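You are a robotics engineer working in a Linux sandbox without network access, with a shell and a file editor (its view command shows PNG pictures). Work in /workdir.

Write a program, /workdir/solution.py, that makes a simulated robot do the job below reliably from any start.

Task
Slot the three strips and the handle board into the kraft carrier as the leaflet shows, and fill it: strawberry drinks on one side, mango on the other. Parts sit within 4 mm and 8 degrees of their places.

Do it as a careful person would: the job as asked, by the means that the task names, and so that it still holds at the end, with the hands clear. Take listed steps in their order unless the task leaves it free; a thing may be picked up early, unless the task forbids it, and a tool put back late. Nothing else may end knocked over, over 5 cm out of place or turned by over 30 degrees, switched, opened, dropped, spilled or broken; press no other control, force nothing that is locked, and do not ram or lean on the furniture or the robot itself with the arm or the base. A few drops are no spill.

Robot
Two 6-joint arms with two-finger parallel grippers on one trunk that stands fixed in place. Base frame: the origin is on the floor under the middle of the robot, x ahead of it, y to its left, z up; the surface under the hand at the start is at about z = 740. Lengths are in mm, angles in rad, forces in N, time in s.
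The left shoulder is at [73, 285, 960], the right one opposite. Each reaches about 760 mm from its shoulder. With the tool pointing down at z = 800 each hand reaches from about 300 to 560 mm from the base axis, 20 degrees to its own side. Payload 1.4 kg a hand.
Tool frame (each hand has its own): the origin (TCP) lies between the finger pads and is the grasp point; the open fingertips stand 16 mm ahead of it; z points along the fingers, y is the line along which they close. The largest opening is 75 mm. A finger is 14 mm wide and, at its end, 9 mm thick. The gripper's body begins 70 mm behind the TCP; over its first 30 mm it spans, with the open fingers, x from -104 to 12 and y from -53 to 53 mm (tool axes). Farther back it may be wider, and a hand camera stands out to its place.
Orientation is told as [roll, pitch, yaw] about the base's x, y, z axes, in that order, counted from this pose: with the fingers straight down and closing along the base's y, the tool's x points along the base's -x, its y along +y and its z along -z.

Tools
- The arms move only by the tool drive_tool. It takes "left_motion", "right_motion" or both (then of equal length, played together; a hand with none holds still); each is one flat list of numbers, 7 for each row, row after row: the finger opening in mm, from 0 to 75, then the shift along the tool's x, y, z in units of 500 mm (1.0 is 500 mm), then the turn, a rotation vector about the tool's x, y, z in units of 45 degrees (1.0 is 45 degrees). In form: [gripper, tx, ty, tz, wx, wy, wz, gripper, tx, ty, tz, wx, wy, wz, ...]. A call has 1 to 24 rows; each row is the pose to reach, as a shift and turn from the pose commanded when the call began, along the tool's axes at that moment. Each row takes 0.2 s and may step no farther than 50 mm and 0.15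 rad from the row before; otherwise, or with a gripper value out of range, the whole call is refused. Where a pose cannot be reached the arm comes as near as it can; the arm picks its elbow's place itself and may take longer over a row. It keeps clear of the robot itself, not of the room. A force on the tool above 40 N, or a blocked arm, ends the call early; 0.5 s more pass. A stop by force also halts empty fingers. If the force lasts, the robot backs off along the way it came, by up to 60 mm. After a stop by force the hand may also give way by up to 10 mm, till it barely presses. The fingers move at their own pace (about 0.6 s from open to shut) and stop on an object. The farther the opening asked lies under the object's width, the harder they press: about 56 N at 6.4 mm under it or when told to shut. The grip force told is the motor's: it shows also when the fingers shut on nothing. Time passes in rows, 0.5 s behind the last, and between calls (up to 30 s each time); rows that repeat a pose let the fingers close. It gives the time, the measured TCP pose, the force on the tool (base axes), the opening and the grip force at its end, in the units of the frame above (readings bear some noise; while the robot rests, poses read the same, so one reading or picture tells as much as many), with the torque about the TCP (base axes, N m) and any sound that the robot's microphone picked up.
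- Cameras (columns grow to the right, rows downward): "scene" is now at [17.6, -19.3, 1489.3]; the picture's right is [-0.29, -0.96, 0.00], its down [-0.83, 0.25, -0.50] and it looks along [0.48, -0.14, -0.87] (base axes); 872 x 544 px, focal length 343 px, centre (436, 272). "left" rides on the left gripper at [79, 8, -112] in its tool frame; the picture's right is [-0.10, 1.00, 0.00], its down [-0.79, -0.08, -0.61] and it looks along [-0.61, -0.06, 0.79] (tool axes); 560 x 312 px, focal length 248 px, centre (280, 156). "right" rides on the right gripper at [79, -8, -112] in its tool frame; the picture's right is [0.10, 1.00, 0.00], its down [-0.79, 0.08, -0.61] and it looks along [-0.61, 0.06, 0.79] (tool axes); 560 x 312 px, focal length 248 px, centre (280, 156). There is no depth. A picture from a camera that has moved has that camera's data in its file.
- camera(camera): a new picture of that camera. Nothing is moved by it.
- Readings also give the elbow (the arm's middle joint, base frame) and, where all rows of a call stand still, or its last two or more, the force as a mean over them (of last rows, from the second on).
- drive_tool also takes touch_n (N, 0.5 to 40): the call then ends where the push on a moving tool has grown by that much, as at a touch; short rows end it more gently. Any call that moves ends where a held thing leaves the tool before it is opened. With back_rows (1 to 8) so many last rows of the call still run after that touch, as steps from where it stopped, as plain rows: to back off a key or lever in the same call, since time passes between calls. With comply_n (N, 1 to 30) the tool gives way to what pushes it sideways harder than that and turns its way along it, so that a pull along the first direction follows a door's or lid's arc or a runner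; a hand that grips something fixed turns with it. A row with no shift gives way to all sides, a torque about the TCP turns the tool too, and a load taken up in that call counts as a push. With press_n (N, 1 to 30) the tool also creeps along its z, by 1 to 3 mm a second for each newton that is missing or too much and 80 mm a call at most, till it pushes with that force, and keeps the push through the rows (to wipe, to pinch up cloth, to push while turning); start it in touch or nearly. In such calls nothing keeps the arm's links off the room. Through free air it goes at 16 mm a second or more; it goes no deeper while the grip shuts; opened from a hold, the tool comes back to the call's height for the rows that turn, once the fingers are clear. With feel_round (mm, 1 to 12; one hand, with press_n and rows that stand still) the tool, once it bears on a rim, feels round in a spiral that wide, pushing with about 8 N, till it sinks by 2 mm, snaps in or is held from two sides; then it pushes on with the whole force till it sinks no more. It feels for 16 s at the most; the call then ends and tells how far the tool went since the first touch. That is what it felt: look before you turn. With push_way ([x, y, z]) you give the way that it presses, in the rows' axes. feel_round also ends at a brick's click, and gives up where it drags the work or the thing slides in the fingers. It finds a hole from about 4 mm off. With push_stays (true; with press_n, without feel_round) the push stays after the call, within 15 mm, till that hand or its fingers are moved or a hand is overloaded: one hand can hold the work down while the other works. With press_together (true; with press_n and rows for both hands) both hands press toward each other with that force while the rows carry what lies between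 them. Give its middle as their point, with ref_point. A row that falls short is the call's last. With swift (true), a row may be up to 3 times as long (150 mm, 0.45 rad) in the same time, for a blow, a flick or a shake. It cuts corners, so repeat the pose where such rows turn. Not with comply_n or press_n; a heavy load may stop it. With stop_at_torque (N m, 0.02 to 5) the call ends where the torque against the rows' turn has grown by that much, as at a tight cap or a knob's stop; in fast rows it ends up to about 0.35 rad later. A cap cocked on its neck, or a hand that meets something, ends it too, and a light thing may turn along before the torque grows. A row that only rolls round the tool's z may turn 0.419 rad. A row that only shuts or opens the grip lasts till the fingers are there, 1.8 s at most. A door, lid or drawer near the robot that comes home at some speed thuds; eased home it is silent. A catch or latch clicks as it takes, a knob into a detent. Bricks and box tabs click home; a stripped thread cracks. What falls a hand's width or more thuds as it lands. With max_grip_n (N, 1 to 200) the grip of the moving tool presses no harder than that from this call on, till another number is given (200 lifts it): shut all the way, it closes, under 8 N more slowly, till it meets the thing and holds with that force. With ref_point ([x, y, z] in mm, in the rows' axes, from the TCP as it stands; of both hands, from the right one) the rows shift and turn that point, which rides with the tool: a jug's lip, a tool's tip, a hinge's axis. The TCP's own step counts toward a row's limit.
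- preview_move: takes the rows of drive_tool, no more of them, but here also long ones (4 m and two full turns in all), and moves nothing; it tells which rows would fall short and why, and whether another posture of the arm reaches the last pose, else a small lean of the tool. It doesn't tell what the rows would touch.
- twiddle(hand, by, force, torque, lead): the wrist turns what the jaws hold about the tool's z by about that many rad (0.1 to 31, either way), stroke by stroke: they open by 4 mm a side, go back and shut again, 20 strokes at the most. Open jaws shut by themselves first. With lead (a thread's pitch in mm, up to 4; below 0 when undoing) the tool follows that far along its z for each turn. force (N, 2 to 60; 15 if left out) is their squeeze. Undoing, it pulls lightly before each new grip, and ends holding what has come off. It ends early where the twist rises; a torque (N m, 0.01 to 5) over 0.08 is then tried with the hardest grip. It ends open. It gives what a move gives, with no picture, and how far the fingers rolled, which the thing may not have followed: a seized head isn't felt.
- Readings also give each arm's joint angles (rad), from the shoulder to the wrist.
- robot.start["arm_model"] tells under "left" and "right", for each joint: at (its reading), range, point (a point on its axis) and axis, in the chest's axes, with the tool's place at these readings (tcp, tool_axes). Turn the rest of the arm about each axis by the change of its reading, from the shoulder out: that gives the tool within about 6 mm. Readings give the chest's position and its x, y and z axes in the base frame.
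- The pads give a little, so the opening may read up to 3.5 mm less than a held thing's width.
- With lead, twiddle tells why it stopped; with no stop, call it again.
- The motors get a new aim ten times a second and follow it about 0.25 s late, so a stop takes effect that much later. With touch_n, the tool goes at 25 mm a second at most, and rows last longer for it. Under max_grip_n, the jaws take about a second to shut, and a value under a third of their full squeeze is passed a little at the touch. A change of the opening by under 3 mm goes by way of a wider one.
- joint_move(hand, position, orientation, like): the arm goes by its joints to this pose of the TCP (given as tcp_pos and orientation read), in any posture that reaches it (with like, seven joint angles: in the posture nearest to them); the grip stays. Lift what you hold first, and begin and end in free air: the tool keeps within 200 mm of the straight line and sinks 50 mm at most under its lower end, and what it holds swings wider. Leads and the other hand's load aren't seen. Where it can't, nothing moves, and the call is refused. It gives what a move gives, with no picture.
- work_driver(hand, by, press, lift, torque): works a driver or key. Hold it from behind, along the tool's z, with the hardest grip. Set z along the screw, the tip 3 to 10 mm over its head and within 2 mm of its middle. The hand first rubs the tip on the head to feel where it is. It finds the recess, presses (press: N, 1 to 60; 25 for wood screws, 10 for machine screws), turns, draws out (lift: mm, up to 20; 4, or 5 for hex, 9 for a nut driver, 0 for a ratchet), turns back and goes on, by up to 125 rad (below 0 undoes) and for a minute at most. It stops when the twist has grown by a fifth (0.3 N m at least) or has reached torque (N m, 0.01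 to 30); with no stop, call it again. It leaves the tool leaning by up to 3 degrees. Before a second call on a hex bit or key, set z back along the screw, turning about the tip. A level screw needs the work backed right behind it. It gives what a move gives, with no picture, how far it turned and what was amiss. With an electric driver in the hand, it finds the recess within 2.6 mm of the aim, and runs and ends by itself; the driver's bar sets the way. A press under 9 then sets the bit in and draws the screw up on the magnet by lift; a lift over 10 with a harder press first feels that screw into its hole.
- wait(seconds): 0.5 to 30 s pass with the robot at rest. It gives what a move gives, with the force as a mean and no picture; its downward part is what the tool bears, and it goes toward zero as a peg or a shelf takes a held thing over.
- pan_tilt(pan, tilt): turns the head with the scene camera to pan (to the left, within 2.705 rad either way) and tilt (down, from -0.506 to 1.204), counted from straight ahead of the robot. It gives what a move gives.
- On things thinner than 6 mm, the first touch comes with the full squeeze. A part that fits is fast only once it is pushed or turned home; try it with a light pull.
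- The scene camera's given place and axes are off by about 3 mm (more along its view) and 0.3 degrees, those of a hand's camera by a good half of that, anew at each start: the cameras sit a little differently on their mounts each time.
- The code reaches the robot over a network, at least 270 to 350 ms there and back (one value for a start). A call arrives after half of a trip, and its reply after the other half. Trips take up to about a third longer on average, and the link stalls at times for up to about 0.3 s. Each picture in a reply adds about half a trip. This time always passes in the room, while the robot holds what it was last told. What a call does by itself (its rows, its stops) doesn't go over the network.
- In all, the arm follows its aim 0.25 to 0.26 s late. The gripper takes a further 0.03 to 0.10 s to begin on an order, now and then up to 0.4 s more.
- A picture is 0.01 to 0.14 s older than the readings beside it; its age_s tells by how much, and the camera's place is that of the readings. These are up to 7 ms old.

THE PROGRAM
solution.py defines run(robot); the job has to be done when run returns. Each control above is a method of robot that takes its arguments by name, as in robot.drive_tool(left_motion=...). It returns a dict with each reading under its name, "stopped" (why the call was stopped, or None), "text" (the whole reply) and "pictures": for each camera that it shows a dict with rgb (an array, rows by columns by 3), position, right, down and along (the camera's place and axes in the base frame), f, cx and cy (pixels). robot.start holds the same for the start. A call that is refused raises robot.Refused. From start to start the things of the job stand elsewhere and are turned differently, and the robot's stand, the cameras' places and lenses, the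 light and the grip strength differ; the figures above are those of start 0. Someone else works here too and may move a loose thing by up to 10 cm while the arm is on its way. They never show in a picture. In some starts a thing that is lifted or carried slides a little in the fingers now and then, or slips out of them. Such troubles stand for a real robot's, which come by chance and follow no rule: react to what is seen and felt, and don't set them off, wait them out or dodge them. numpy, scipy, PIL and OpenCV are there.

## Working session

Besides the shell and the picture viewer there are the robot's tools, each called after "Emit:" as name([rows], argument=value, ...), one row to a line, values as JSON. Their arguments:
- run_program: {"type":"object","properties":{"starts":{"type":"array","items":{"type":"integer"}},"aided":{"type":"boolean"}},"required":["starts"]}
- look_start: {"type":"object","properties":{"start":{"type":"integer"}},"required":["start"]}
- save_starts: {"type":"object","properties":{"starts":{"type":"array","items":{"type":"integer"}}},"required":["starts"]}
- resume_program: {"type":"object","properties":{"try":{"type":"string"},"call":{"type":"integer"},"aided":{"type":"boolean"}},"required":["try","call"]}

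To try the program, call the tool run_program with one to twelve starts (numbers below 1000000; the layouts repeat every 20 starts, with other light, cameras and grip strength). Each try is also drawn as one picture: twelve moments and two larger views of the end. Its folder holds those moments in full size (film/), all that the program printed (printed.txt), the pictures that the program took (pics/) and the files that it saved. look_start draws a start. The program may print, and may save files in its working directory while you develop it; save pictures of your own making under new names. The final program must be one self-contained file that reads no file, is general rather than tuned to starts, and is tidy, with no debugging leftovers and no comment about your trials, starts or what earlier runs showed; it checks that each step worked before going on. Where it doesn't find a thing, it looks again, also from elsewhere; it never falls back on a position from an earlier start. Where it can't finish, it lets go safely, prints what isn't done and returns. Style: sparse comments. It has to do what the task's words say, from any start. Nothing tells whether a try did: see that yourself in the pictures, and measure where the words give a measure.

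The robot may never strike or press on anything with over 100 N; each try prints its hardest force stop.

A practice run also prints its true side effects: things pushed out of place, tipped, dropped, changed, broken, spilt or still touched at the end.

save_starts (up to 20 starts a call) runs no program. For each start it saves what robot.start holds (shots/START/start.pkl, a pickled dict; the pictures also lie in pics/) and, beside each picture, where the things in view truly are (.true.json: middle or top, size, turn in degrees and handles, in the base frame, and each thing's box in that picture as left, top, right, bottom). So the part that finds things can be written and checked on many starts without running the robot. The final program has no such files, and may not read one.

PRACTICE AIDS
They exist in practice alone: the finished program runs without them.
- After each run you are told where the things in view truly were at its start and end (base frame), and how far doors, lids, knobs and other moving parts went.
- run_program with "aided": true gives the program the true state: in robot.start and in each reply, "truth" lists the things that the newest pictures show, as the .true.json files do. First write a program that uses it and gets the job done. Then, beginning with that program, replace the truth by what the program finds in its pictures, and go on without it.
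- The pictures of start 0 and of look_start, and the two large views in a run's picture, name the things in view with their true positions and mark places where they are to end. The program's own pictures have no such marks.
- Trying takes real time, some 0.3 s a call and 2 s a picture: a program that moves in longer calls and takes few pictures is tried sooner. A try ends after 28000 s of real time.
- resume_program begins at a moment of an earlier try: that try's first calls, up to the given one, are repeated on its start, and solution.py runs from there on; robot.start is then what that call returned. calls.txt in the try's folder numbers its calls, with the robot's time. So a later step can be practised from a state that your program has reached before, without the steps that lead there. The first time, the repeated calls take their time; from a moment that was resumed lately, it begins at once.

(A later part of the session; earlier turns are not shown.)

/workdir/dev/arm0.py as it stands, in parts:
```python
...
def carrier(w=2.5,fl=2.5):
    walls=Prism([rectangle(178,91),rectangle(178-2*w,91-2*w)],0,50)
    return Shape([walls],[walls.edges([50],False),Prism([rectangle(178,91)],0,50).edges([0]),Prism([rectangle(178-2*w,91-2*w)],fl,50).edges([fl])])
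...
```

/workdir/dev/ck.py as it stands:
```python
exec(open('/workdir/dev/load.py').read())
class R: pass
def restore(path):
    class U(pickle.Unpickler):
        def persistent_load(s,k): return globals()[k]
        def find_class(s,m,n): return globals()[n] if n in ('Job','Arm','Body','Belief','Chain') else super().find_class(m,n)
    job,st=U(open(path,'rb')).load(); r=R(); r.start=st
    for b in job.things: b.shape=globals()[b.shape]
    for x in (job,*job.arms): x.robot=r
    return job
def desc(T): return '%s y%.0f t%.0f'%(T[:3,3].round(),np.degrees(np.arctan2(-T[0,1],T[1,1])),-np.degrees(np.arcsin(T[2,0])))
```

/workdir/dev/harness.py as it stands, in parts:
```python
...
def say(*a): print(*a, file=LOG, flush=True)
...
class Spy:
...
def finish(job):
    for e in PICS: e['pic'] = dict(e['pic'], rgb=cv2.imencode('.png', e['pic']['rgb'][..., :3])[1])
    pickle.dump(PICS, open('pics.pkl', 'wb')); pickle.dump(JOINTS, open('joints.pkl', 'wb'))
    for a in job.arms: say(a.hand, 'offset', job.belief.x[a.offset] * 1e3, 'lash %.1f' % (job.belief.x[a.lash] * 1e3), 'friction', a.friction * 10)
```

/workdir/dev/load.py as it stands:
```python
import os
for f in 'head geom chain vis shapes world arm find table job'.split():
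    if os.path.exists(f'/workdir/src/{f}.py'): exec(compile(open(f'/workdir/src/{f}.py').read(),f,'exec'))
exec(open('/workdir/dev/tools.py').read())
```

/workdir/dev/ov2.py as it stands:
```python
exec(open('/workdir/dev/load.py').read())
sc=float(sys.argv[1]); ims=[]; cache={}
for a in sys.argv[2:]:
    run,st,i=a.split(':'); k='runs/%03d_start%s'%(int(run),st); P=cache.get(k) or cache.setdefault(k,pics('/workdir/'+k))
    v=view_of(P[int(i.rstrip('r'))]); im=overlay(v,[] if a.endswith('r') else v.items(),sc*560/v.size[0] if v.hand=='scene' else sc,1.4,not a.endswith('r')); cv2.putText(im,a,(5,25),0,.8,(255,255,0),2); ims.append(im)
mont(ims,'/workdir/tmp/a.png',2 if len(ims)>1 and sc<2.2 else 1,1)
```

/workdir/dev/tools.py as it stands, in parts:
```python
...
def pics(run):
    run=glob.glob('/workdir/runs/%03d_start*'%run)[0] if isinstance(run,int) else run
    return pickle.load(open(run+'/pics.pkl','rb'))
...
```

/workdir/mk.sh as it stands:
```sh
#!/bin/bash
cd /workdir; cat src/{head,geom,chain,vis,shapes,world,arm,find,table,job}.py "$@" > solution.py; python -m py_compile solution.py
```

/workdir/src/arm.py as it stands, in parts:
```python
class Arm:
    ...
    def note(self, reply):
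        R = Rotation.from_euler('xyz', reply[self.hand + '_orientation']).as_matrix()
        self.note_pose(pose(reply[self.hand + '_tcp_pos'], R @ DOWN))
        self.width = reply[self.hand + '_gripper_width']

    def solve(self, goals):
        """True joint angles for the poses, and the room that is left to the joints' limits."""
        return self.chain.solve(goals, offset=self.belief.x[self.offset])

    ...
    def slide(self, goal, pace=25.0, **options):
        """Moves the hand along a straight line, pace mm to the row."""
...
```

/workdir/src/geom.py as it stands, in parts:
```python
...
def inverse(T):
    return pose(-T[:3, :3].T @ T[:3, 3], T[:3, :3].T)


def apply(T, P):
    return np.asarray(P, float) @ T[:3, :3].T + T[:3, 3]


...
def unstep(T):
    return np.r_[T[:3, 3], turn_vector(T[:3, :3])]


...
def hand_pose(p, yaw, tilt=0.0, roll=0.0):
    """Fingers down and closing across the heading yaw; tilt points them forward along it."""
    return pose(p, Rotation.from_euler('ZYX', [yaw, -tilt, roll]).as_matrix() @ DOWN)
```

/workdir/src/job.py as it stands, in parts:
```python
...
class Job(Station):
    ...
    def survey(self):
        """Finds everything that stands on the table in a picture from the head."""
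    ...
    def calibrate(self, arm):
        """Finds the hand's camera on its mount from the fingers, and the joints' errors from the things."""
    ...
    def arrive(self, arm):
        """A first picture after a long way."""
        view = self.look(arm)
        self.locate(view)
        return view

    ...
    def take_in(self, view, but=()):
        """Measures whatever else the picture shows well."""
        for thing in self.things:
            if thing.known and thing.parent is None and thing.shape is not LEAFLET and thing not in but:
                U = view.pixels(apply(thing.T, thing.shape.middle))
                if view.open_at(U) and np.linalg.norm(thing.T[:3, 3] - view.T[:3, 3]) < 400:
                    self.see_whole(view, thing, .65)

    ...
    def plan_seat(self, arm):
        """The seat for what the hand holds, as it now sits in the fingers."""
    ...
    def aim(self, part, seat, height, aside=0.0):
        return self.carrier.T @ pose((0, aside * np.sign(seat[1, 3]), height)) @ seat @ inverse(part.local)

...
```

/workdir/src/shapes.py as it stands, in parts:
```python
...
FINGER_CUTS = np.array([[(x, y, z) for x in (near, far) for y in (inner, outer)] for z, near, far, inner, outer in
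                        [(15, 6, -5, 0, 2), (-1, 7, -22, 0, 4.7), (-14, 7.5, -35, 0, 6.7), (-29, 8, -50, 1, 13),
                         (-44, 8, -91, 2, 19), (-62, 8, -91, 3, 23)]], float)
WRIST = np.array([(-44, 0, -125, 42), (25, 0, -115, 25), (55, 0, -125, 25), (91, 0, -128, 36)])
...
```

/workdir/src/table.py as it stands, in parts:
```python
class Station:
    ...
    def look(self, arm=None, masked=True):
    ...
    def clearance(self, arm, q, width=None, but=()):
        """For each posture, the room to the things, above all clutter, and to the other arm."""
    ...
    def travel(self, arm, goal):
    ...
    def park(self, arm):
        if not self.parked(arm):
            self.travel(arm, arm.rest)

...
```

```bash
cd /workdir && cat > dev/e10.py <<'EOF'
def run(robot):
    job=restore('/workdir/runs/015_start6/state188.pkl',Spy(robot))
    now=robot.wait(seconds=.5)
    for a in job.arms: a.note(now); a.aim=a.read.copy()
    L,R=job.arms
    say(L.T); job.look(); 
    for T in (hand_pose((260,-170,905),np.radians(110),np.radians(40)),hand_pose((250,-130,890),np.radians(115),np.radians(55))):
        q,room=R.solve(T); say(room, job.clearance(R,q))
        try: job.travel(R,T); job.look(R)
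        except Trouble as e: say(e)
    finish(job)
EOF
cat >> dev/harness.py <<'EOF'
_restore=restore
def restore(path, robot):
    s=robot.start; job=_restore(path,robot); return job
EOF
./mk.sh dev/harness.py dev/e10.py; python - <<'EOF'
exec(open('/workdir/dev/ck.py').read())
j=restore('/workdir/runs/015_start6/state188.pkl'); L,R_=j.arms
L.read=L.solve(hand_pose((284.9,68.5,839.6),0,np.radians(28)))[0][0]-j.belief.x[L.offset]
print(j.clearance(L,L.q[None],but=j.things), apply(L.T,WRIST[:,:3]))
for p in ((260,-170,905),(250,-130,890),(230,-200,900),(260,-220,900)):
  for yaw in (80,95,110):
    for t in (30,45,60):
        T=hand_pose(p,np.radians(yaw),np.radians(t)); q,room=R_.solve(T); print(p,yaw,t,room,j.clearance(R_,q))
EOF
```

```text
[[ 14.54 -23.15 162.87]] [[264.65  69.13 969.  ]
 [208.33  69.59 927.9 ]
 [177.13  69.7  922.72]
 [143.91  69.88 908.54]]
(260, -170, 905) 80 30 [0.68] [[30.   44.01 89.3 ]]
(260, -170, 905) 80 45 [0.54] [[30.   45.15 89.6 ]]
(260, -170, 905) 80 60 [0.43] [[30.    9.19 90.02]]
(260, -170, 905) 95 30 [0.69] [[30.   44.01 91.31]]
(260, -170, 905) 95 45 [0.63] [[ 30.    45.15 104.9 ]]
(260, -170, 905) 95 60 [0.36] [[ 30.     9.19 100.11]]
(260, -170, 905) 110 30 [0.5] [[30.   44.01 84.52]]
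(260, -170, 905) 110 45 [0.26] [[ 30.    45.15 111.62]]
(260, -170, 905) 110 60 [-0.08] [[ 30.     9.19 108.73]]
(250, -130, 890) 80 30 [0.64] [[30.   29.01 56.36]]
(250, -130, 890) 80 45 [0.46] [[30.   30.15 82.74]]
(250, -130, 890) 80 60 [0.29] [[30.   -5.81 98.05]]
(250, -130, 890) 95 30 [0.71] [[30.   29.01 52.2 ]]
(250, -130, 890) 95 45 [0.59] [[30.   30.15 79.74]]
(250, -130, 890) 95 60 [0.51] [[ 30.    -5.81 108.15]]
(250, -130, 890) 110 30 [0.69] [[30.   29.01 45.89]]
(250, -130, 890) 110 45 [0.5] [[30.   30.15 72.  ]]
(250, -130, 890) 110 60 [0.23] [[30.   -5.81 99.43]]
(230, -200, 900) 80 30 [0.56] [[30.   39.01 65.82]]
(230, -200, 900) 80 45 [0.47] [[30.   40.15 58.95]]
(230, -200, 900) 80 60 [0.41] [[18.17  4.19 51.84]]
(230, -200, 900) 95 30 [0.62] [[30.   39.01 71.65]]
(230, -200, 900) 95 45 [0.44] [[30.   40.15 65.52]]
(230, -200, 900) 95 60 [0.06] [[30.    4.19 62.83]]
(230, -200, 900) 110 30 [0.4] [[30.   39.01 76.13]]
(230, -200, 900) 110 45 [0.1] [[30.   40.15 75.62]]
(230, -200, 900) 110 60 [-1.] [[30.    5.65 73.66]]
(260, -220, 900) 80 30 [0.65] [[30.   39.01 88.67]]
(260, -220, 900) 80 45 [0.57] [[30.   40.15 80.05]]
(260, -220, 900) 80 60 [0.36] [[30.    4.19 74.98]]
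(260, -220, 900) 95 30 [0.55] [[30.   39.01 91.86]]
(260, -220, 900) 95 45 [0.29] [[30.   40.15 88.7 ]]
(260, -220, 900) 95 60 [-0.07] [[30.    4.19 88.22]]
(260, -220, 900) 110 30 [0.25] [[30.   39.01 97.85]]
(260, -220, 900) 110 45 [-0.03] [[30.   40.15 97.69]]
(260, -220, 900) 110 60 [-1.] [[30.    8.21 94.16]]
```

```bash
cd /workdir && sed -i 's/for T in (hand_pose((260,-170,905).*/for T in (hand_pose((230,-200,900),np.radians(95),np.radians(45)),hand_pose((230,-130,900),np.radians(100),np.radians(55))):/' dev/e10.py && ./mk.sh dev/harness.py dev/e10.py
```

```text
(no output)
```

Emit:
resume_program(try="015_start6", call=199)

```text
start 6: the program ran to its end; ended at 413 s after 6 calls; force stops 0; side effects: drinks strawberry4 is still touched; picture: runs/016_start6/film.png
truly, at the start (base frame, mm): kraft drinks carrier middle [305.0, 50.0, 765.0], turned -90.0 degrees; cross strip middle [270.0, 235.0, 771.0], turned -90.0 degrees; cross strip middle [315.0, 235.0, 771.0], turned -90.0 degrees; cross strip middle [360.0, 235.0, 771.0], turned -90.0 degrees; handle board middle [437.0, 180.0, 798.0], turned -90.0 degrees; strawberry drink middle [406.0, -134.0, 782.0], turned -87.0 degrees; strawberry drink middle [249.0, -84.0, 782.0], turned -17.0 degrees; strawberry drink middle [263.0, -147.0, 782.0], turned 98.0 degrees; strawberry drink middle [396.0, -72.0, 782.0], turned -12.0 degrees; mango drink middle [410.0, 17.0, 782.0], turned -114.0 degrees; mango drink middle [220.0, -3.0, 782.0], turned 98.0 degrees; mango drink middle [333.0, -156.0, 782.0], turned -108.0 degrees; mango drink middle [494.0, -212.0, 782.0], turned -173.0 degrees; double-sided tape roll middle [295.0, -325.0, 752.0], turned -90.0 degrees; narrow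 hub middle [415.0, -350.0, 793.0], turned -90.0 degrees; leaflet middle [575.0, 50.0, 873.0], turned -90.0 degrees
truly, at the end (base frame, mm): kraft drinks carrier middle [305.0, 60.0, 765.0], turned -90.0 degrees; cross strip middle [305.0, 104.0, 771.0], turned 0.0 degrees; cross strip middle [305.0, 60.0, 771.0], turned 0.0 degrees; cross strip middle [306.0, 17.0, 771.0], turned 0.0 degrees; handle board middle [437.0, 180.0, 798.0], turned -90.0 degrees; strawberry drink middle [406.0, -134.0, 782.0], turned -87.0 degrees; strawberry drink middle [249.0, -84.0, 782.0], turned -17.0 degrees; strawberry drink middle [263.0, -147.0, 782.0], turned 98.0 degrees; strawberry drink middle [219.0, -110.0, 874.0], turned 59.0 degrees; mango drink middle [410.0, 17.0, 782.0], turned -114.0 degrees; mango drink middle [220.0, -3.0, 782.0], turned 98.0 degrees; mango drink middle [333.0, -156.0, 782.0], turned -108.0 degrees; mango drink middle [494.0, -212.0, 782.0], turned -173.0 degrees; double-sided tape roll middle [295.0, -325.0, 752.0], turned -90.0 degrees; leaflet middle [575.0, 50.0, 873.0], turned -90.0 degrees; narrow hub middle [415.0, -350.0, 793.0], turned -90.0 degrees
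```

```bash
cd /workdir && cat > dev/e10.py <<'EOF'
def run(robot):
    job=Job(Spy(robot)); job.survey()
    for arm in job.arms[::-1]: job.calibrate(arm)
    L,R=job.arms
    for x,yaw,t in ((284,0,28),(294,0,28),(284,0,40),(270,-30,28)):
        P=lambda z: hand_pose((x,69.5,z),np.radians(yaw),np.radians(t))
        job.travel(L,P(900)); job.take_in(job.arrive(L))
        for z in range(870,815,-4):
            L.slide(P(z),5,free=False); c=job.clearance(L,L.q[None],but=job.things)[0,0]
            say('   z',z,'true %.1f'%L.T[2,3],'clear %.1f'%c, apply(L.T,WRIST[-1,:3]))
            if L.T[2,3]>z+6: break
        if yaw==0 and t==28 and x==284:
            for T in (hand_pose((230,-200,900),np.radians(95),np.radians(45)),hand_pose((230,-130,900),np.radians(100),np.radians(55))):
                job.travel(R,T); job.look(R)
            job.look(); job.park(R)
        L.slide(P(900),10,free=False)
    finish(job)
EOF
./mk.sh dev/harness.py dev/e10.py
```

```text
(no output)
```

Emit:
run_program(starts=[6], aided=true)

```text
start 6: the program ran to its end; ended at 148 s after 83 calls; force stops 0; side effects: none; picture: runs/017_start6/film.png
truly, at the start (base frame, mm): kraft drinks carrier middle [305.0, 50.0, 765.0], turned -90.0 degrees; cross strip middle [270.0, 235.0, 771.0], turned -90.0 degrees; cross strip middle [315.0, 235.0, 771.0], turned -90.0 degrees; cross strip middle [360.0, 235.0, 771.0], turned -90.0 degrees; handle board middle [437.0, 180.0, 798.0], turned -90.0 degrees; strawberry drink middle [406.0, -134.0, 782.0], turned -87.0 degrees; strawberry drink middle [249.0, -84.0, 782.0], turned -17.0 degrees; strawberry drink middle [263.0, -147.0, 782.0], turned 98.0 degrees; strawberry drink middle [396.0, -72.0, 782.0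], turned -12.0 degrees; mango drink middle [410.0, 17.0, 782.0], turned -114.0 degrees; mango drink middle [220.0, -3.0, 782.0], turned 98.0 degrees; mango drink middle [333.0, -156.0, 782.0], turned -108.0 degrees; mango drink middle [494.0, -212.0, 782.0], turned -173.0 degrees; double-sided tape roll middle [295.0, -325.0, 752.0], turned -90.0 degrees; narrow hub middle [415.0, -350.0, 793.0], turned -90.0 degrees; leaflet middle [575.0, 50.0, 873.0], turned -90.0 degrees
truly, at the end (base frame, mm): kraft drinks carrier middle [322.0, 82.0, 765.0], turned -90.0 degrees; cross strip middle [270.0, 235.0, 771.0], turned -90.0 degrees; cross strip middle [315.0, 235.0, 771.0], turned -90.0 degrees; cross strip middle [360.0, 235.0, 771.0], turned -90.0 degrees; handle board middle [437.0, 180.0, 798.0], turned -90.0 degrees; strawberry drink middle [406.0, -134.0, 782.0], turned -87.0 degrees; strawberry drink middle [249.0, -84.0, 782.0], turned -17.0 degrees; strawberry drink middle [263.0, -147.0, 782.0], turned 98.0 degrees; strawberry drink middle [396.0, -72.0, 782.0], turned -12.0 degrees; mango drink middle [410.0, 17.0, 782.0], turned -114.0 degrees; mango drink middle [220.0, -3.0, 782.0], turned 98.0 degrees; mango drink middle [333.0, -156.0, 782.0], turned -108.0 degrees; mango drink middle [494.0, -212.0, 782.0], turned -173.0 degrees; tape dispenser middle [324.0, -490.0, 785.0], turned -90.0 degrees; double-sided tape roll middle [295.0, -325.0, 752.0], turned -90.0 degrees; narrow hub middle [415.0, -350.0, 793.0], turned -90.0 degrees
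call 64 stopped: None
call 65 stopped: None
```

```bash
cd /workdir && grep -v "^     [sm][0-9]\|strip" runs/017_start6/trace.txt | cut -c1-130 | awk '/^  slide/{e=$0; next} /^   z/{print $0, substr(e,index(e,"err")); next} {print}' | head -120; python dev/ov2.py 1.7 17:6:4 17:6:5
```

```text
 travel left [235. 410. 985.] yaw 23 tilt 6 miss 1.1
 travel right [ 235. -410.  985.] yaw -23 tilt 6 miss 1.3
 look 0 scene call 3
     carrier ok 0.79/97 0.79/97 [-0.46 1.34 -4.63 | -0.1 0.0 0.1]
     rack ok 0.73/77 0.73/76 [-0.21 0.08 -0.24 | 0.1 -0.0 -0.1]
     stand ok 0.67/74 0.68/74 [-0.02 0.48 1.12 | -0.1 0.0 0.0]
 travel right [228.8 138.7 887. ] yaw 15 tilt 25 miss 2.7
 look 1 right call 6
     fingers ok 0.83/66 0.82/66 [-1.85 0.35 2.66 | 0.1 -0.0 -0.0]
     locate ok 0.58/650 [-4.20 0.64 3.33 | 1.6 -2.6 1.3]
     carrier ok 0.68/233 0.68/233 [-2.13 0.53 2.66 | 0.9 -0.5 0.2]
     rack FAIL 0.50/174 
     board ok 0.71/82 [-0.68 1.27 -0.06 | -1.6 0.0 -0.0]
     stand ok 0.70/97 [0.03 -0.49 0.06 | -0.0 0.0 -0.1]
 travel right [ 235. -410.  985.] yaw -23 tilt 6 miss 0.7
 travel left [256.6 -35.9 890.7] yaw 6 tilt 26 miss 5.0
 look 2 left call 11
     fingers ok 0.95/68 0.95/68 [1.54 -0.84 0.38 | 0.1 0.0 0.0]
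     locate ok 0.75/771 [-6.08 -2.30 1.01 | -0.9 -0.7 -1.1]
     carrier ok 0.79/233 0.79/233 [-0.26 0.66 -0.44 | -0.3 0.1 0.1]
 travel left [284.   69.5 900. ] yaw -0 tilt 28 miss 4.6
 look 3 left call 13
     locate ok 0.77/758 [-0.80 0.20 -0.95 | -0.1 -0.3 -0.1]
     carrier ok 0.87/136 [-1.11 0.39 -0.54 | -0.0 0.2 0.0]
     board ok 0.80/72 [-0.12 0.30 0.30 | -0.4 0.1 0.0]
     stand ok 0.80/117 [0.06 -0.11 0.18 | 0.0 0.0 -0.1]
   z 870 true 869.1 clear 30.0 [142.7  69.3 940. ] err [-1.1  0.4 -0.9] 0.4° F [0.5, -0.4, 0.9] w 75.1
   z 866 true 864.8 clear 30.0 [143.1  70.1 936.2] err [-1.   1.3 -1.2] 0.5° F [-1.8, -0.4, 0.5] w 75.1
   z 862 true 861.1 clear 30.0 [143.2  69.8 931.9] err [-0.6  0.6 -0.9] 0.3° F [-1.0, 0.9, 1.3] w 75.1
   z 858 true 856.6 clear 30.0 [142.9  70.5 927.1] err [-0.7  0.9 -1.4] 0.2° F [-0.8, 0.0, 1.2] w 75.1
   z 854 true 853.4 clear 30.0 [143.2  68.5 924. ] err [-0.5 -0.1 -0.6] 0.4° F [0.6, -0.5, 1.0] w 75.1
   z 850 true 848.8 clear 25.9 [143.7  68.8 919.9] err [-0.3  0.2 -1.2] 0.5° F [-1.3, -0.7, 0.8] w 75.1
   z 846 true 843.9 clear 21.2 [143.1  69.8 915.2] err [-0.9  0.4 -2.1] 0.4° F [1.1, -1.3, 0.1] w 75.1
   z 842 true 841.6 clear 18.3 [143.5  69.8 912.3] err [-0.3  0.6 -0.4] 0.3° F [1.1, -0.9, 0.7] w 75.1
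   z 838 true 837.3 clear 14.0 [143.   70.2 908. ] err [-0.8  0.8 -0.7] 0.3° F [0.8, -1.3, 0.3] w 75.1
   z 834 true 833.2 clear 9.9 [143.2  70.8 903.9] err [-0.6  1.4 -0.8] 0.4° F [-0.3, -0.5, 1.0] w 75.1
   z 830 true 829.2 clear 6.1 [142.9  69.5 900.1] err [-1.   0.8 -0.8] 0.5° F [0.2, 1.0, 1.2] w 75.1
   z 826 true 825.2 clear 2.2 [143.   69.7 896.2] err [-1.   0.2 -0.8] 0.3° F [0.0, -0.4, 1.1] w 75.1
   z 822 true 821.5 clear -1.3 [143.3  69.7 892.7] err [-0.7  0.9 -0.5] 0.5° F [-0.3, 0.0, 0.0] w 75.1
   z 818 true 817.4 clear -5.7 [143.1  70.5 888.3] err [-0.8  1.4 -0.6] 0.4° F [0.0, -0.3, 0.8] w 75.1
 travel right [ 230. -200.  900.] yaw 95 tilt 45 miss 1.1
 look 4 right call 29
 travel right [ 230. -130.  900.] yaw 100 tilt 55 miss 1.1
 look 5 right call 31
 look 6 scene call 32
 travel right [ 235. -410.  985.] yaw -23 tilt 6 miss 2.0
 travel left [294.   69.5 900. ] yaw -0 tilt 28 miss 3.3
 look 7 left call 37
     locate ok 0.58/752 [-0.25 0.20 0.07 | -0.1 0.0 -0.1]
     carrier FAIL 0.11/146 
     board ok 0.79/70 [0.29 -0.18 -0.12 | -0.1 -0.0 -0.0]
     stand ok 0.68/117 [0.12 0.03 0.12 | 0.0 -0.1 0.1]
   z 870 true 870.3 clear 30.0 [153.7  69.5 940.8] err [-0.  -1.   0.3] 0.4° F [0.3, -0.5, 0.4] w 75.1
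   z 866 true 866.2 clear 30.0 [154.   69.4 936.6] err [ 0.5 -0.6  0.2] 0.2° F [-0.3, -0.4, 0.6] w 75.1
   z 862 true 862.9 clear 30.0 [154.2  69.5 933.4] err [ 0.6 -0.8  0.9] 0.3° F [0.0, -0.4, 1.9] w 75.1
   z 858 true 858.6 clear 30.0 [153.3  69.3 929.2] err [-0.4 -0.8  0.6] 0.2° F [0.5, 0.4, 0.1] w 75.1
   z 854 true 854.8 clear 30.0 [153.   69.5 925.4] err [-0.7 -0.2  0.8] 0.2° F [-0.3, -0.7, 0.5] w 75.1
   z 850 true 850.8 clear 27.4 [153.8  70.  921.4] err [0.1 0.6 0.8] 0.2° F [-0.3, -0.3, 0.9] w 75.1
   z 846 true 846.9 clear 23.8 [154.   68.7 917.8] err [ 0.1 -0.9  0.9] 0.3° F [1.1, -0.2, 1.6] w 75.1
   z 842 true 842.5 clear 19.1 [154.3  68.4 913.1] err [ 0.6 -0.9  0.5] 0.2° F [0.1, -0.8, 0.6] w 75.1
   z 838 true 838.4 clear 15.6 [154.   69.2 909.6] err [-0.  -0.3  0.4] 0.5° F [0.7, 0.6, 1.1] w 75.1
   z 834 true 834.3 clear 11.0 [153.8  69.2 905. ] err [0.  0.4 0.3] 0.3° F [-1.1, 0.9, 1.4] w 75.1
   z 830 true 830.5 clear 6.6 [154.2  70.5 900.6] err [0.7 0.4 0.5] 0.4° F [0.2, -0.8, 0.7] w 75.1
   z 826 true 826.1 clear 2.7 [153.6  69.4 896.7] err [-0.2  0.2  0.1] 0.3° F [0.2, 0.6, -0.3] w 75.1
   z 822 true 822.6 clear -0.2 [153.6  69.7 893.8] err [-0.4  0.5  0.6] 0.4° F [0.0, -0.5, 0.5] w 75.1
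   z 818 true 818.4 clear -5.0 [153.4  68.9 889. ] err [-0.3 -0.4  0.4] 0.2° F [-0.7, 1.0, 0.7] w 75.1
 travel left [284.   69.5 900. ] yaw -0 tilt 40 miss 1.8
 look 8 left call 54
     locate ok 0.59/638 [-0.01 -0.03 0.08 | -0.0 0.0 -0.0]
     board ok 0.78/89 [0.07 -0.51 -0.05 | -0.1 -0.0 0.0]
     stand ok 0.69/132 [0.11 -0.26 0.10 | -0.0 -0.0 -0.0]
   z 870 true 869.8 clear 15.4 [131.7  70.4 909.4] err [-0.4  0.4 -0.2] 0.2° F [0.3, -0.8, 0.8] w 75.1
   z 866 true 866.0 clear 11.6 [131.8  70.  905.6] err [-0.2 -0.   0. ] 0.3° F [0.2, -0.7, 0.9] w 75.1
   z 862 true 862.0 clear 7.6 [131.5  70.2 901.6] err [-0.5  0.2  0. ] 0.3° F [0.7, -0.5, 0.9] w 75.1
   z 858 true 857.8 clear 3.5 [131.6  70.  897.5] err [-0.4  0.2 -0.2] 0.2° F [0.3, 0.2, 1.6] w 75.1
   z 854 true 853.7 clear -0.7 [131.5  69.8 893.3] err [-0.5 -0.2 -0.3] 0.3° F [0.8, -0.6, 0.7] w 75.1
   z 850 true 850.0 clear -4.4 [131.5  69.9 889.6] err [-0.6 -0.2 -0. ] 0.3° F [0.4, 0.5, 1.5] w 75.1
   z 846 true 846.1 clear -8.6 [131.7  70.  885.4] err [-0.2  0.1  0.1] 0.3° F [-0.2, 0.6, 1.0] w 75.1
   z 842 true 841.6 clear -13.1 [132.1  69.  880.9] err [ 0.1 -0.7 -0.4] 0.3° F [-0.2, 0.1, 0.3] w 75.1
   z 838 true 837.9 clear -16.7 [131.8  69.7 877.3] err [-0.2  0.  -0.1] 0.1° F [0.1, 2.1, 1.1] w 75.1
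   !! 64 None ["left hand out of reach, approached as far as the arm can: row 1 (row 1: the arm would meet the robot's body; short
   z 834 true 837.1 clear -17.1 [131.6  69.9 876.9] err [-0.5  0.4  3.1] 0.1° F [0.3, 0.5, 0.4] w 75.1
   !! 65 None ["left hand out of reach, approached as far as the arm can: row 1 (row 1: the arm would meet the robot's body; short
   z 830 true 837.1 clear -17.1 [131.6  69.9 876.9] err [-0.5  0.4  7.1] 0.1° F [-1.1, -0.4, 0.1] w 75.1
 travel left [270.   69.5 900. ] yaw -30 tilt 28 miss 3.4
 look 9 left call 68
     locate ok 0.63/752 [-0.07 0.14 0.06 | -0.0 0.0 -0.0]
     carrier FAIL 0.19/177 
     board ok 0.77/129 0.77/129 [0.06 -0.28 -0.27 | -0.4 -0.1 -0.0]
     stand ok 0.72/187 [0.01 0.05 0.08 | 0.0 -0.0 -0.0]
   z 870 true 868.7 clear 30.0 [147.9 139.8 939.2] err [-0.6  0.2 -1.3] 0.5° F [-1.2, 0.3, 0.9] w 75.1
   z 866 true 864.9 clear 30.0 [147.8 139.5 935.8] err [-0.7  0.1 -1.1] 0.2° F [0.4, -0.3, 1.2] w 75.1
   z 862 true 860.9 clear 30.0 [148.5 140.5 931.5] err [-0.2  0.4 -1.1] 0.3° F [-0.6, 1.3, 0.5] w 75.1
   z 858 true 857.2 clear 30.0 [148.3 139.6 928. ] err [ 0.1  0.7 -0.8] 0.4° F [-0.7, 0.3, 0.9] w 75.1
   z 854 true 852.7 clear 29.6 [148.  140.7 923.6] err [-1.   0.3 -1.3] 0.4° F [-0.3, 0.3, 0.8] w 75.1
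   z 850 true 848.9 clear 25.8 [148.1 139.8 919.8] err [-0.3  0.7 -1.1] 0.3° F [-0.7, 0.5, 1.1] w 75.1
   z 846 true 845.2 clear 21.4 [148.5 140.  915.4] err [ 0.6  1.  -0.8] 0.4° F [-0.6, 0.3, 0.6] w 75.1
   z 842 true 841.0 clear 17.9 [148.6 140.1 911.9] err [-0.3  0.2 -1. ] 0.3° F [0.6, -1.8, -0.4] w 75.1
   z 838 true 837.2 clear 14.1 [148.3 139.5 908.1] err [ 0.1  0.6 -0.8] 0.4° F [-0.7, -0.3, 1.0] w 75.1
   z 834 true 832.5 clear 9.4 [148.  140.8 903.4] err [-0.9  0.7 -1.5] 0.3° F [1.1, -0.7, 0.9] w 75.1
   z 830 true 828.8 clear 5.1 [148.3 140.  899.1] err [ 0.5  1.3 -1.2] 0.5° F [-0.1, -0.5, 0.3] w 75.1
   z 826 true 824.6 clear 1.2 [148.1 140.6 895.2] err [-0.6  0.6 -1.4] 0.2° F [-1.8, 0.7, 0.5] w 75.1
   z 822 true 820.9 clear -2.0 [148.4 139.4 892. ] err [ 0.3  0.9 -1.1] 0.6° F [0.5, 0.0, 0.6] w 75.1
   z 818 true 816.8 clear -6.2 [148.2 140.5 887.8] err [-0.7  0.6 -1.2] 0.3° F [-1.0, -0.1, 0.4] w 75.1
left offset [ 13.4  -0.2   2.2 -33.5   6.8   6.5] lash 2.4 friction [12.7 10.2 10.8 10.4 11.1 10.2]
right offset [-35.4  -5.3  24.6   3.5 -34.4  30.8] lash 0.7 friction [11.8  9.9 10.8 10.1 10.   9. ]
```

```bash
cd /workdir && python - <<'EOF'
exec(open('/workdir/dev/ck.py').read())
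j=restore('/workdir/runs/015_start6/state188.pkl'); L,R_=j.arms
print(j.carrier.T[:3,3], six if 0 else '', unstep(j.board.local), np.degrees(unstep(j.board.local)[3:]))
p=L.load; seat=j.plan_seat(L); T=j.aim(p,seat,0); print(desc(T), inverse(p.local)[:3,3], apply(p.local,Z*81.7))
for h in (0,4,8):
    q=L.solve(j.aim(p,seat,h))[0]; print(h,j.clearance(L,q,34,but=[p]),j.clearance(L,q,24,but=[p]))
print(apply(inverse(j.board.T)@T, FINGER_CUTS[:,2]+Y*12))
EOF
python dev/ov2.py 1.7 17:6:4 17:6:5 15:6:52 15:6:65
```

```text
[310.93  47.51 739.87]  [-0.01 -0.18  4.6   0.   -0.   -0.  ] [ 0.01 -0.13 -0.02]
[284.  69. 833.] y-0 t28 [-2.49  5.33 88.7 ] [-1.88  0.01  8.95]
0 [[  4.75 -28.57 164.81]] [[  4.82 -28.52 164.81]]
4 [[  5.65 -24.56 163.87]] [[  5.7  -24.52 163.87]]
8 [[  7.33 -20.56 163.  ]] [[  7.38 -20.52 163.  ]]
[[-33.38 -16.31  77.42]
 [-33.19  -8.87  99.55]
 [-33.04  -3.54 117.14]
 [-33.87   2.6  137.46]
 [-34.75  31.66 170.04]
 [-35.5   23.16 185.92]]
```

```bash
cd /workdir && python - <<'EOF'
exec(open('/workdir/dev/load.py').read())
P=pics('/workdir/runs/015_start6')
for i in (53,55,57,65,70,71,80):
    print(i,P[i]['hand'],[(t['name'][:9],t['centre'],t.get('yaw'),t.get('tilt')) for t in P[i]['truth'] if abs(t['centre'][0]-305)<50 and abs(t['centre'][1]-50)<95])
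print(P[70]['truth'][0])
EOF
sed -n 702,740p runs/015_start6/trace.txt | cut -c1-130; ls runs/015_start6/film; python dev/ov2.py 1.7 15:6:69 15:6:70 15:6:65r 17:6:5
```

```text
53 left [('kraft dri', [305.0, 52.0, 765.0], -90.0, 0), ('cross str', [304.0, 96.0, 771.0], 0.0, 0), ('cross str', [305.0, 52.0, 771.0], 0.0, 0), ('cross str', [305.0, 9.0, 771.0], 0.0, 0), ('handle bo', [305.0, 53.0, 798.0], -89.0, 0), ('strawberr', [283.0, 118.0, 786.0], 1.0, 0), ('strawberr', [273.0, 71.0, 897.0], 163.0, 1), ('strawberr', [285.0, -12.0, 786.0], -6.0, 0)]
55 left [('kraft dri', [305.0, 52.0, 765.0], -90.0, 0), ('cross str', [306.0, 96.0, 771.0], 0.0, 0), ('cross str', [306.0, 52.0, 771.0], 0.0, 0), ('cross str', [306.0, 9.0, 771.0], 0.0, 0), ('handle bo', [306.0, 52.0, 798.0], -90.0, 0), ('strawberr', [283.0, 118.0, 786.0], 1.0, 0), ('strawberr', [285.0, 73.0, 845.0], 163.0, 1), ('strawberr', [286.0, -12.0, 786.0], -6.0, 0)]
57 left [('kraft dri', [306.0, 52.0, 765.0], -90.0, 0), ('cross str', [306.0, 96.0, 771.0], 0.0, 0), ('cross str', [306.0, 52.0, 771.0], 0.0, 0), ('cross str', [306.0, 9.0, 771.0], 0.0, 0), ('handle bo', [306.0, 52.0, 798.0], -90.0, 0), ('strawberr', [283.0, 118.0, 786.0], 1.0, 0), ('strawberr', [285.0, 74.0, 843.0], 163.0, 0), ('strawberr', [286.0, -12.0, 786.0], -6.0, 0)]
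65 scene [('kraft dri', [307.0, 52.0, 765.0], -90.0, 0), ('cross str', [307.0, 96.0, 771.0], 0.0, 0), ('cross str', [307.0, 52.0, 771.0], 0.0, 0), ('cross str', [307.0, 8.0, 771.0], 0.0, 0), ('handle bo', [307.0, 52.0, 798.0], -90.0, 0), ('strawberr', [285.0, 118.0, 786.0], 1.0, 0), ('strawberr', [286.0, -12.0, 786.0], -6.0, 0)]
70 left [('kraft dri', [307.0, 52.0, 765.0], -90.0, 0), ('cross str', [307.0, 96.0, 771.0], 0.0, 0), ('cross str', [307.0, 51.0, 771.0], 0.0, 0), ('cross str', [307.0, 8.0, 771.0], 0.0, 0), ('handle bo', [307.0, 52.0, 798.0], -90.0, 0), ('strawberr', [285.0, 118.0, 786.0], 1.0, 0), ('strawberr', [285.0, 73.0, 844.0], 164.0, 0), ('strawberr', [286.0, -12.0, 786.0], -6.0, 0)]
71 left [('kraft dri', [307.0, 51.0, 765.0], -90.0, 0), ('cross str', [308.0, 94.0, 771.0], 0.0, 0), ('cross str', [308.0, 51.0, 771.0], 0.0, 0), ('cross str', [308.0, 8.0, 771.0], 0.0, 0), ('handle bo', [308.0, 51.0, 798.0], -90.0, 2), ('strawberr', [285.0, 117.0, 786.0], 1.0, 0), ('strawberr', [285.0, 74.0, 786.0], 164.0, 0), ('strawberr', [286.0, -13.0, 786.0], -6.0, 0)]
80 scene [('kraft dri', [307.0, 51.0, 765.0], -90.0, 0), ('cross str', [308.0, 94.0, 771.0], 0.0, 0), ('cross str', [308.0, 51.0, 771.0], 0.0, 0), ('cross str', [308.0, 8.0, 771.0], 0.0, 0), ('handle bo', [308.0, 51.0, 798.0], -90.0, 2), ('strawberr', [285.0, 117.0, 786.0], 1.0, 0), ('strawberr', [285.0, 74.0, 786.0], 164.0, 0), ('strawberr', [286.0, -13.0, 786.0], -6.0, 0)]
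{'name': 'kraft drinks carrier', 'centre': [307.0, 52.0, 765.0], 'size': [178.0, 91.0, 50.0], 'yaw': -90.0, 'tilt': 0, 'foot_top_z': [740.0, 790.0]}
   off [2.84 -1.10 59.71 | -0.3 -0.3 0.1]
  slide left [285.8  69.3 891.6] err [-0.4  0.3  0.3] 0.3° F [-0.8, 1.2, -0.5] w 23.1
 look 68 left call 252
     strip0 FAIL 0.55/19 
     strip1 ok 0.63/14 [0.06 -0.66 0.28 | -0.1 -0.0 0.0]
     strip2 ok 0.69/27 [-0.15 -0.14 -0.01 | -0.0 0.0 -0.0]
     board ok 0.75/79 [0.10 -0.21 -0.01 | -0.0 0.0 -0.0]
     carrier ok 0.75/306 0.75/305 [-0.02 -0.05 0.01 | 0.0 0.0 -0.0]
     s1 ok 0.89/77 [0.01 -0.00 0.00 | -0.0 -0.0 -0.0]
   off [0.49 0.26 59.34 | 0.0 0.2 0.0]
  slide left [285.6  69.2 880.6] err [ 0.4 -0.2  0.5] 0.3° F [-0.4, 0.1, 1.0] w 23.1
   off [-0.23 -0.86 48.53 | -0.3 0.2 0.1]
  slide left [285.6  69.2 870.6] err [ 0.  -0.2 -0.1] 0.3° F [-0.3, 0.5, 0.0] w 23.1
   off [-0.01 -0.35 37.90 | -0.1 -0.1 -0.3]
  slide left [285.5  69.2 852.6] err [ 0.7 -1.   0.8] 0.4° F [-0.1, -1.3, -0.4] w 23.1
   off [-0.86 -1.57 20.78 | -0.3 0.2 0.1]
  slide left [285.4  69.2 831.6] err [ 1.9 -2.   8.8] 0.7° F [-3.3, -0.4, 10.6] w 22.8
   off [-1.33 -3.56 7.82 | -0.7 0.2 -0.0]
  slide left [285.4  69.2 831.6] err [ 1.8 -2.   8.7] 0.7° F [-2.9, 0.7, 7.8] w 22.8
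   off [-1.35 -3.48 7.73 | -0.7 0.2 -0.1]
   off [-1.35 -3.48 7.73 | -0.7 0.2 -0.1]
   off [-1.35 -3.48 7.73 | -0.7 0.2 -0.1]
  slide left [287.3  67.3 891.6] err [ 0.4 -0.4 -1.5] 0.1° F [-0.2, 0.4, -1.8] w 22.8
 look 69 left call 259
     strip0 FAIL 0.57/17 
     strip1 ok 0.77/13 0.77/13 [0.23 -1.23 0.49 | -0.1 -0.1 -0.2]
     strip2 ok 0.68/25 [0.63 0.26 -0.43 | 0.0 0.0 0.2]
     board ok 0.71/79 [-0.22 -0.29 0.61 | 0.0 -0.0 -0.1]
     carrier ok 0.67/288 0.67/289 [-0.21 -0.18 0.10 | 0.0 0.0 0.0]
     s1 ok 0.90/77 [0.06 -0.06 -0.04 | -0.1 -0.1 -0.0]
  slide left [285.5  69.2 891.7] err [ 0.3 -0.4 -0.7] 0.3° F [0.4, 0.3, -1.8] w 22.8
 look 70 left call 261
     strip0 FAIL 0.60/20 
     strip1 ok 0.68/16 [0.05 -0.42 0.18 | -0.1 -0.0 0.0]
     strip2 ok 0.65/27 [-0.00 0.18 -0.17 | 0.0 0.0 0.0]
     board ok 0.74/79 [0.01 -0.11 -0.02 | 0.0 0.0 -0.0]
     carrier ok 0.68/301 0.68/300 [-0.13 -0.04 -0.03 | 0.0 0.0 0.0]
     s1 ok 0.89/77 [0.01 -0.01 -0.02 | -0.0 -0.0 -0.0]
   off [-0.02 -0.97 58.35 | -0.3 0.1 -0.1]
00_0s.png
01_52s.png
02_82s.png
03_122s.png
04_177s.png
05_228s.png
06_322s.png
07_402s.png
08_512s.png
09_623s.png
10_651s.png
11_688s.png
```

```bash
cd /workdir && python - <<'EOF'
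exec(open('/workdir/dev/load.py').read())
P=pics('/workdir/runs/017_start6')
for i,e in enumerate(P): print(i,e['hand'],e['call'],[t['centre'] for t in e['truth'] if 'carrier' in t['name']])
for r in sorted(glob.glob('/workdir/runs/01[345]*/pics.pkl')):
    P=pickle.load(open(r,'rb')); first=None; out=[]
    seen=[]
    for i,e in enumerate(P):
        for t in e['truth'] or []:
            if t['name'] in ('kraft drinks carrier',) or ('drink' in t['name'] and abs(t['centre'][2]-782)<1):
                c=np.array(t['centre'])
                if not any(np.linalg.norm(c-s)<4 for s in seen):
                    seen.append(c)
                    if i>3: out.append((i,t['name'][:6],t['centre']))
    print(r.split('/')[-2],out)
EOF
cat runs/015_start9/printed.txt | head -5; sed -n 12,34p runs/017_start6/calls.txt | tr '\n' ';'; grep -n "===== 19" -A18 tmp/all.txt
```

```text
0 scene 3 [[305.0, 50.0, 765.0]]
1 right 6 [[305.0, 50.0, 765.0]]
2 left 11 [[305.0, 50.0, 765.0]]
3 left 13 [[305.0, 50.0, 765.0]]
4 right 29 [[322.0, 82.0, 765.0]]
5 right 31 [[322.0, 82.0, 765.0]]
6 scene 32 [[322.0, 82.0, 765.0]]
7 left 37 [[322.0, 82.0, 765.0]]
8 left 54 [[322.0, 82.0, 765.0]]
9 left 68 [[322.0, 82.0, 765.0]]
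013_start0 []
013_start2 []
013_start3 []
013_start4 [(38, 'kraft ', [374.0, -97.0, 768.0]), (55, 'kraft ', [373.0, -94.0, 765.0])]
013_start5 []
013_start6 []
014_start0 [(32, 'kraft ', [389.0, -41.0, 765.0])]
014_start2 []
014_start4 []
014_start6 [(46, 'kraft ', [301.0, 47.0, 765.0]), (50, 'kraft ', [300.0, 43.0, 765.0]), (57, 'kraft ', [301.0, 38.0, 765.0]), (61, 'kraft ', [295.0, 41.0, 765.0])]
015_start0 []
015_start4 [(16, 'kraft ', [364.0, -100.0, 765.0]), (22, 'kraft ', [359.0, -105.0, 765.0]), (37, 'kraft ', [355.0, -100.0, 765.0]), (95, 'kraft ', [354.0, -96.0, 765.0])]
015_start6 []
015_start7 []
015_start8 [(39, 'kraft ', [438.0, 13.0, 765.0]), (95, 'mango ', [331.0, 6.0, 782.0])]
015_start9 []
call 325 stopped: stopped in row 11 (right hand): the held thing left the tool; the commanded pose is now the measured one
TROUBLE 325 a part slipped out of the fingers
TROUBLE 332 a mango drink is not to be seen
TROUBLE 334 a mango drink is not to be seen
TROUBLE 336 a mango drink is not to be seen
12 48.2 s drive_tool;13 48.5 s camera;14 52.3 s drive_tool;15 53.3 s drive_tool;16 54.4 s drive_tool;17 55.4 s drive_tool;18 56.5 s drive_tool;19 57.5 s drive_tool;20 58.6 s drive_tool;21 59.7 s drive_tool;22 60.7 s drive_tool;23 61.8 s drive_tool;24 62.9 s drive_tool;25 63.9 s drive_tool;26 64.9 s drive_tool;27 65.9 s drive_tool;28 71.6 s drive_tool;29 72.0 s camera;30 74.0 s drive_tool;31 74.3 s camera;32 74.8 s camera;33 80.7 s drive_tool;34 81.7 s drive_tool;324:===== 19 [285.0, 424.6, 963.7] [232.2, -496.4, 1022.5] [-0.03, 0.899] 330.9 247.7 [-0.1, 0.1, 960.3]
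325-   kraft drinks carrier [430.0, -55.0, 765.0] [178.0, 91.0, 50.0] -92.0 0
326-   cross strip [420.0, 135.0, 771.0] [84.0, 3.0, 54.0] -90.0 0
327-   cross strip [465.0, 135.0, 771.0] [84.0, 3.0, 54.0] -90.0 0
328-   cross strip [510.0, 135.0, 771.0] [84.0, 3.0, 54.0] -90.0 0
329-   handle board [587.0, 80.0, 798.0] [170.0, 3.0, 108.0] -90.0 2
330-   strawberry drink [459.0, -197.0, 782.0] [38.0, 38.0, 84.0] -168.0 0
331-   strawberry drink [466.0, -267.0, 782.0] [38.0, 38.0, 84.0] -100.0 0
332-   strawberry drink [405.0, -311.0, 782.0] [38.0, 38.0, 84.0] 107.0 0
333-   strawberry drink [567.0, -299.0, 782.0] [38.0, 38.0, 84.0] -126.0 0
334-   mango drink [549.0, -224.0, 782.0] [38.0, 38.0, 84.0] -118.0 0
335-   mango drink [569.0, -121.0, 782.0] [38.0, 38.0, 84.0] 133.0 0
336-   mango drink [589.0, -40.0, 782.0] [38.0, 38.0, 84.0] -87.0 0
337-   mango drink [534.0, -50.0, 782.0] [38.0, 38.0, 84.0] 179.0 0
338-   double-sided tape roll [445.0, -425.0, 752.0] [98.0, 98.0, 24.0] -90.0 0
339-   tape dispenser [474.0, -590.0, 785.0] [132.0, 160.0, 90.0] -90.0 0
340-   narrow hub [565.0, -450.0, 793.0] [85.0, 85.0, 56.0] -90.0 0
```

```bash
cd /workdir && python dev/ov2.py 1.7 17:6:4 17:6:5 17:6:6 17:6:7
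```

```text
(no output)
```

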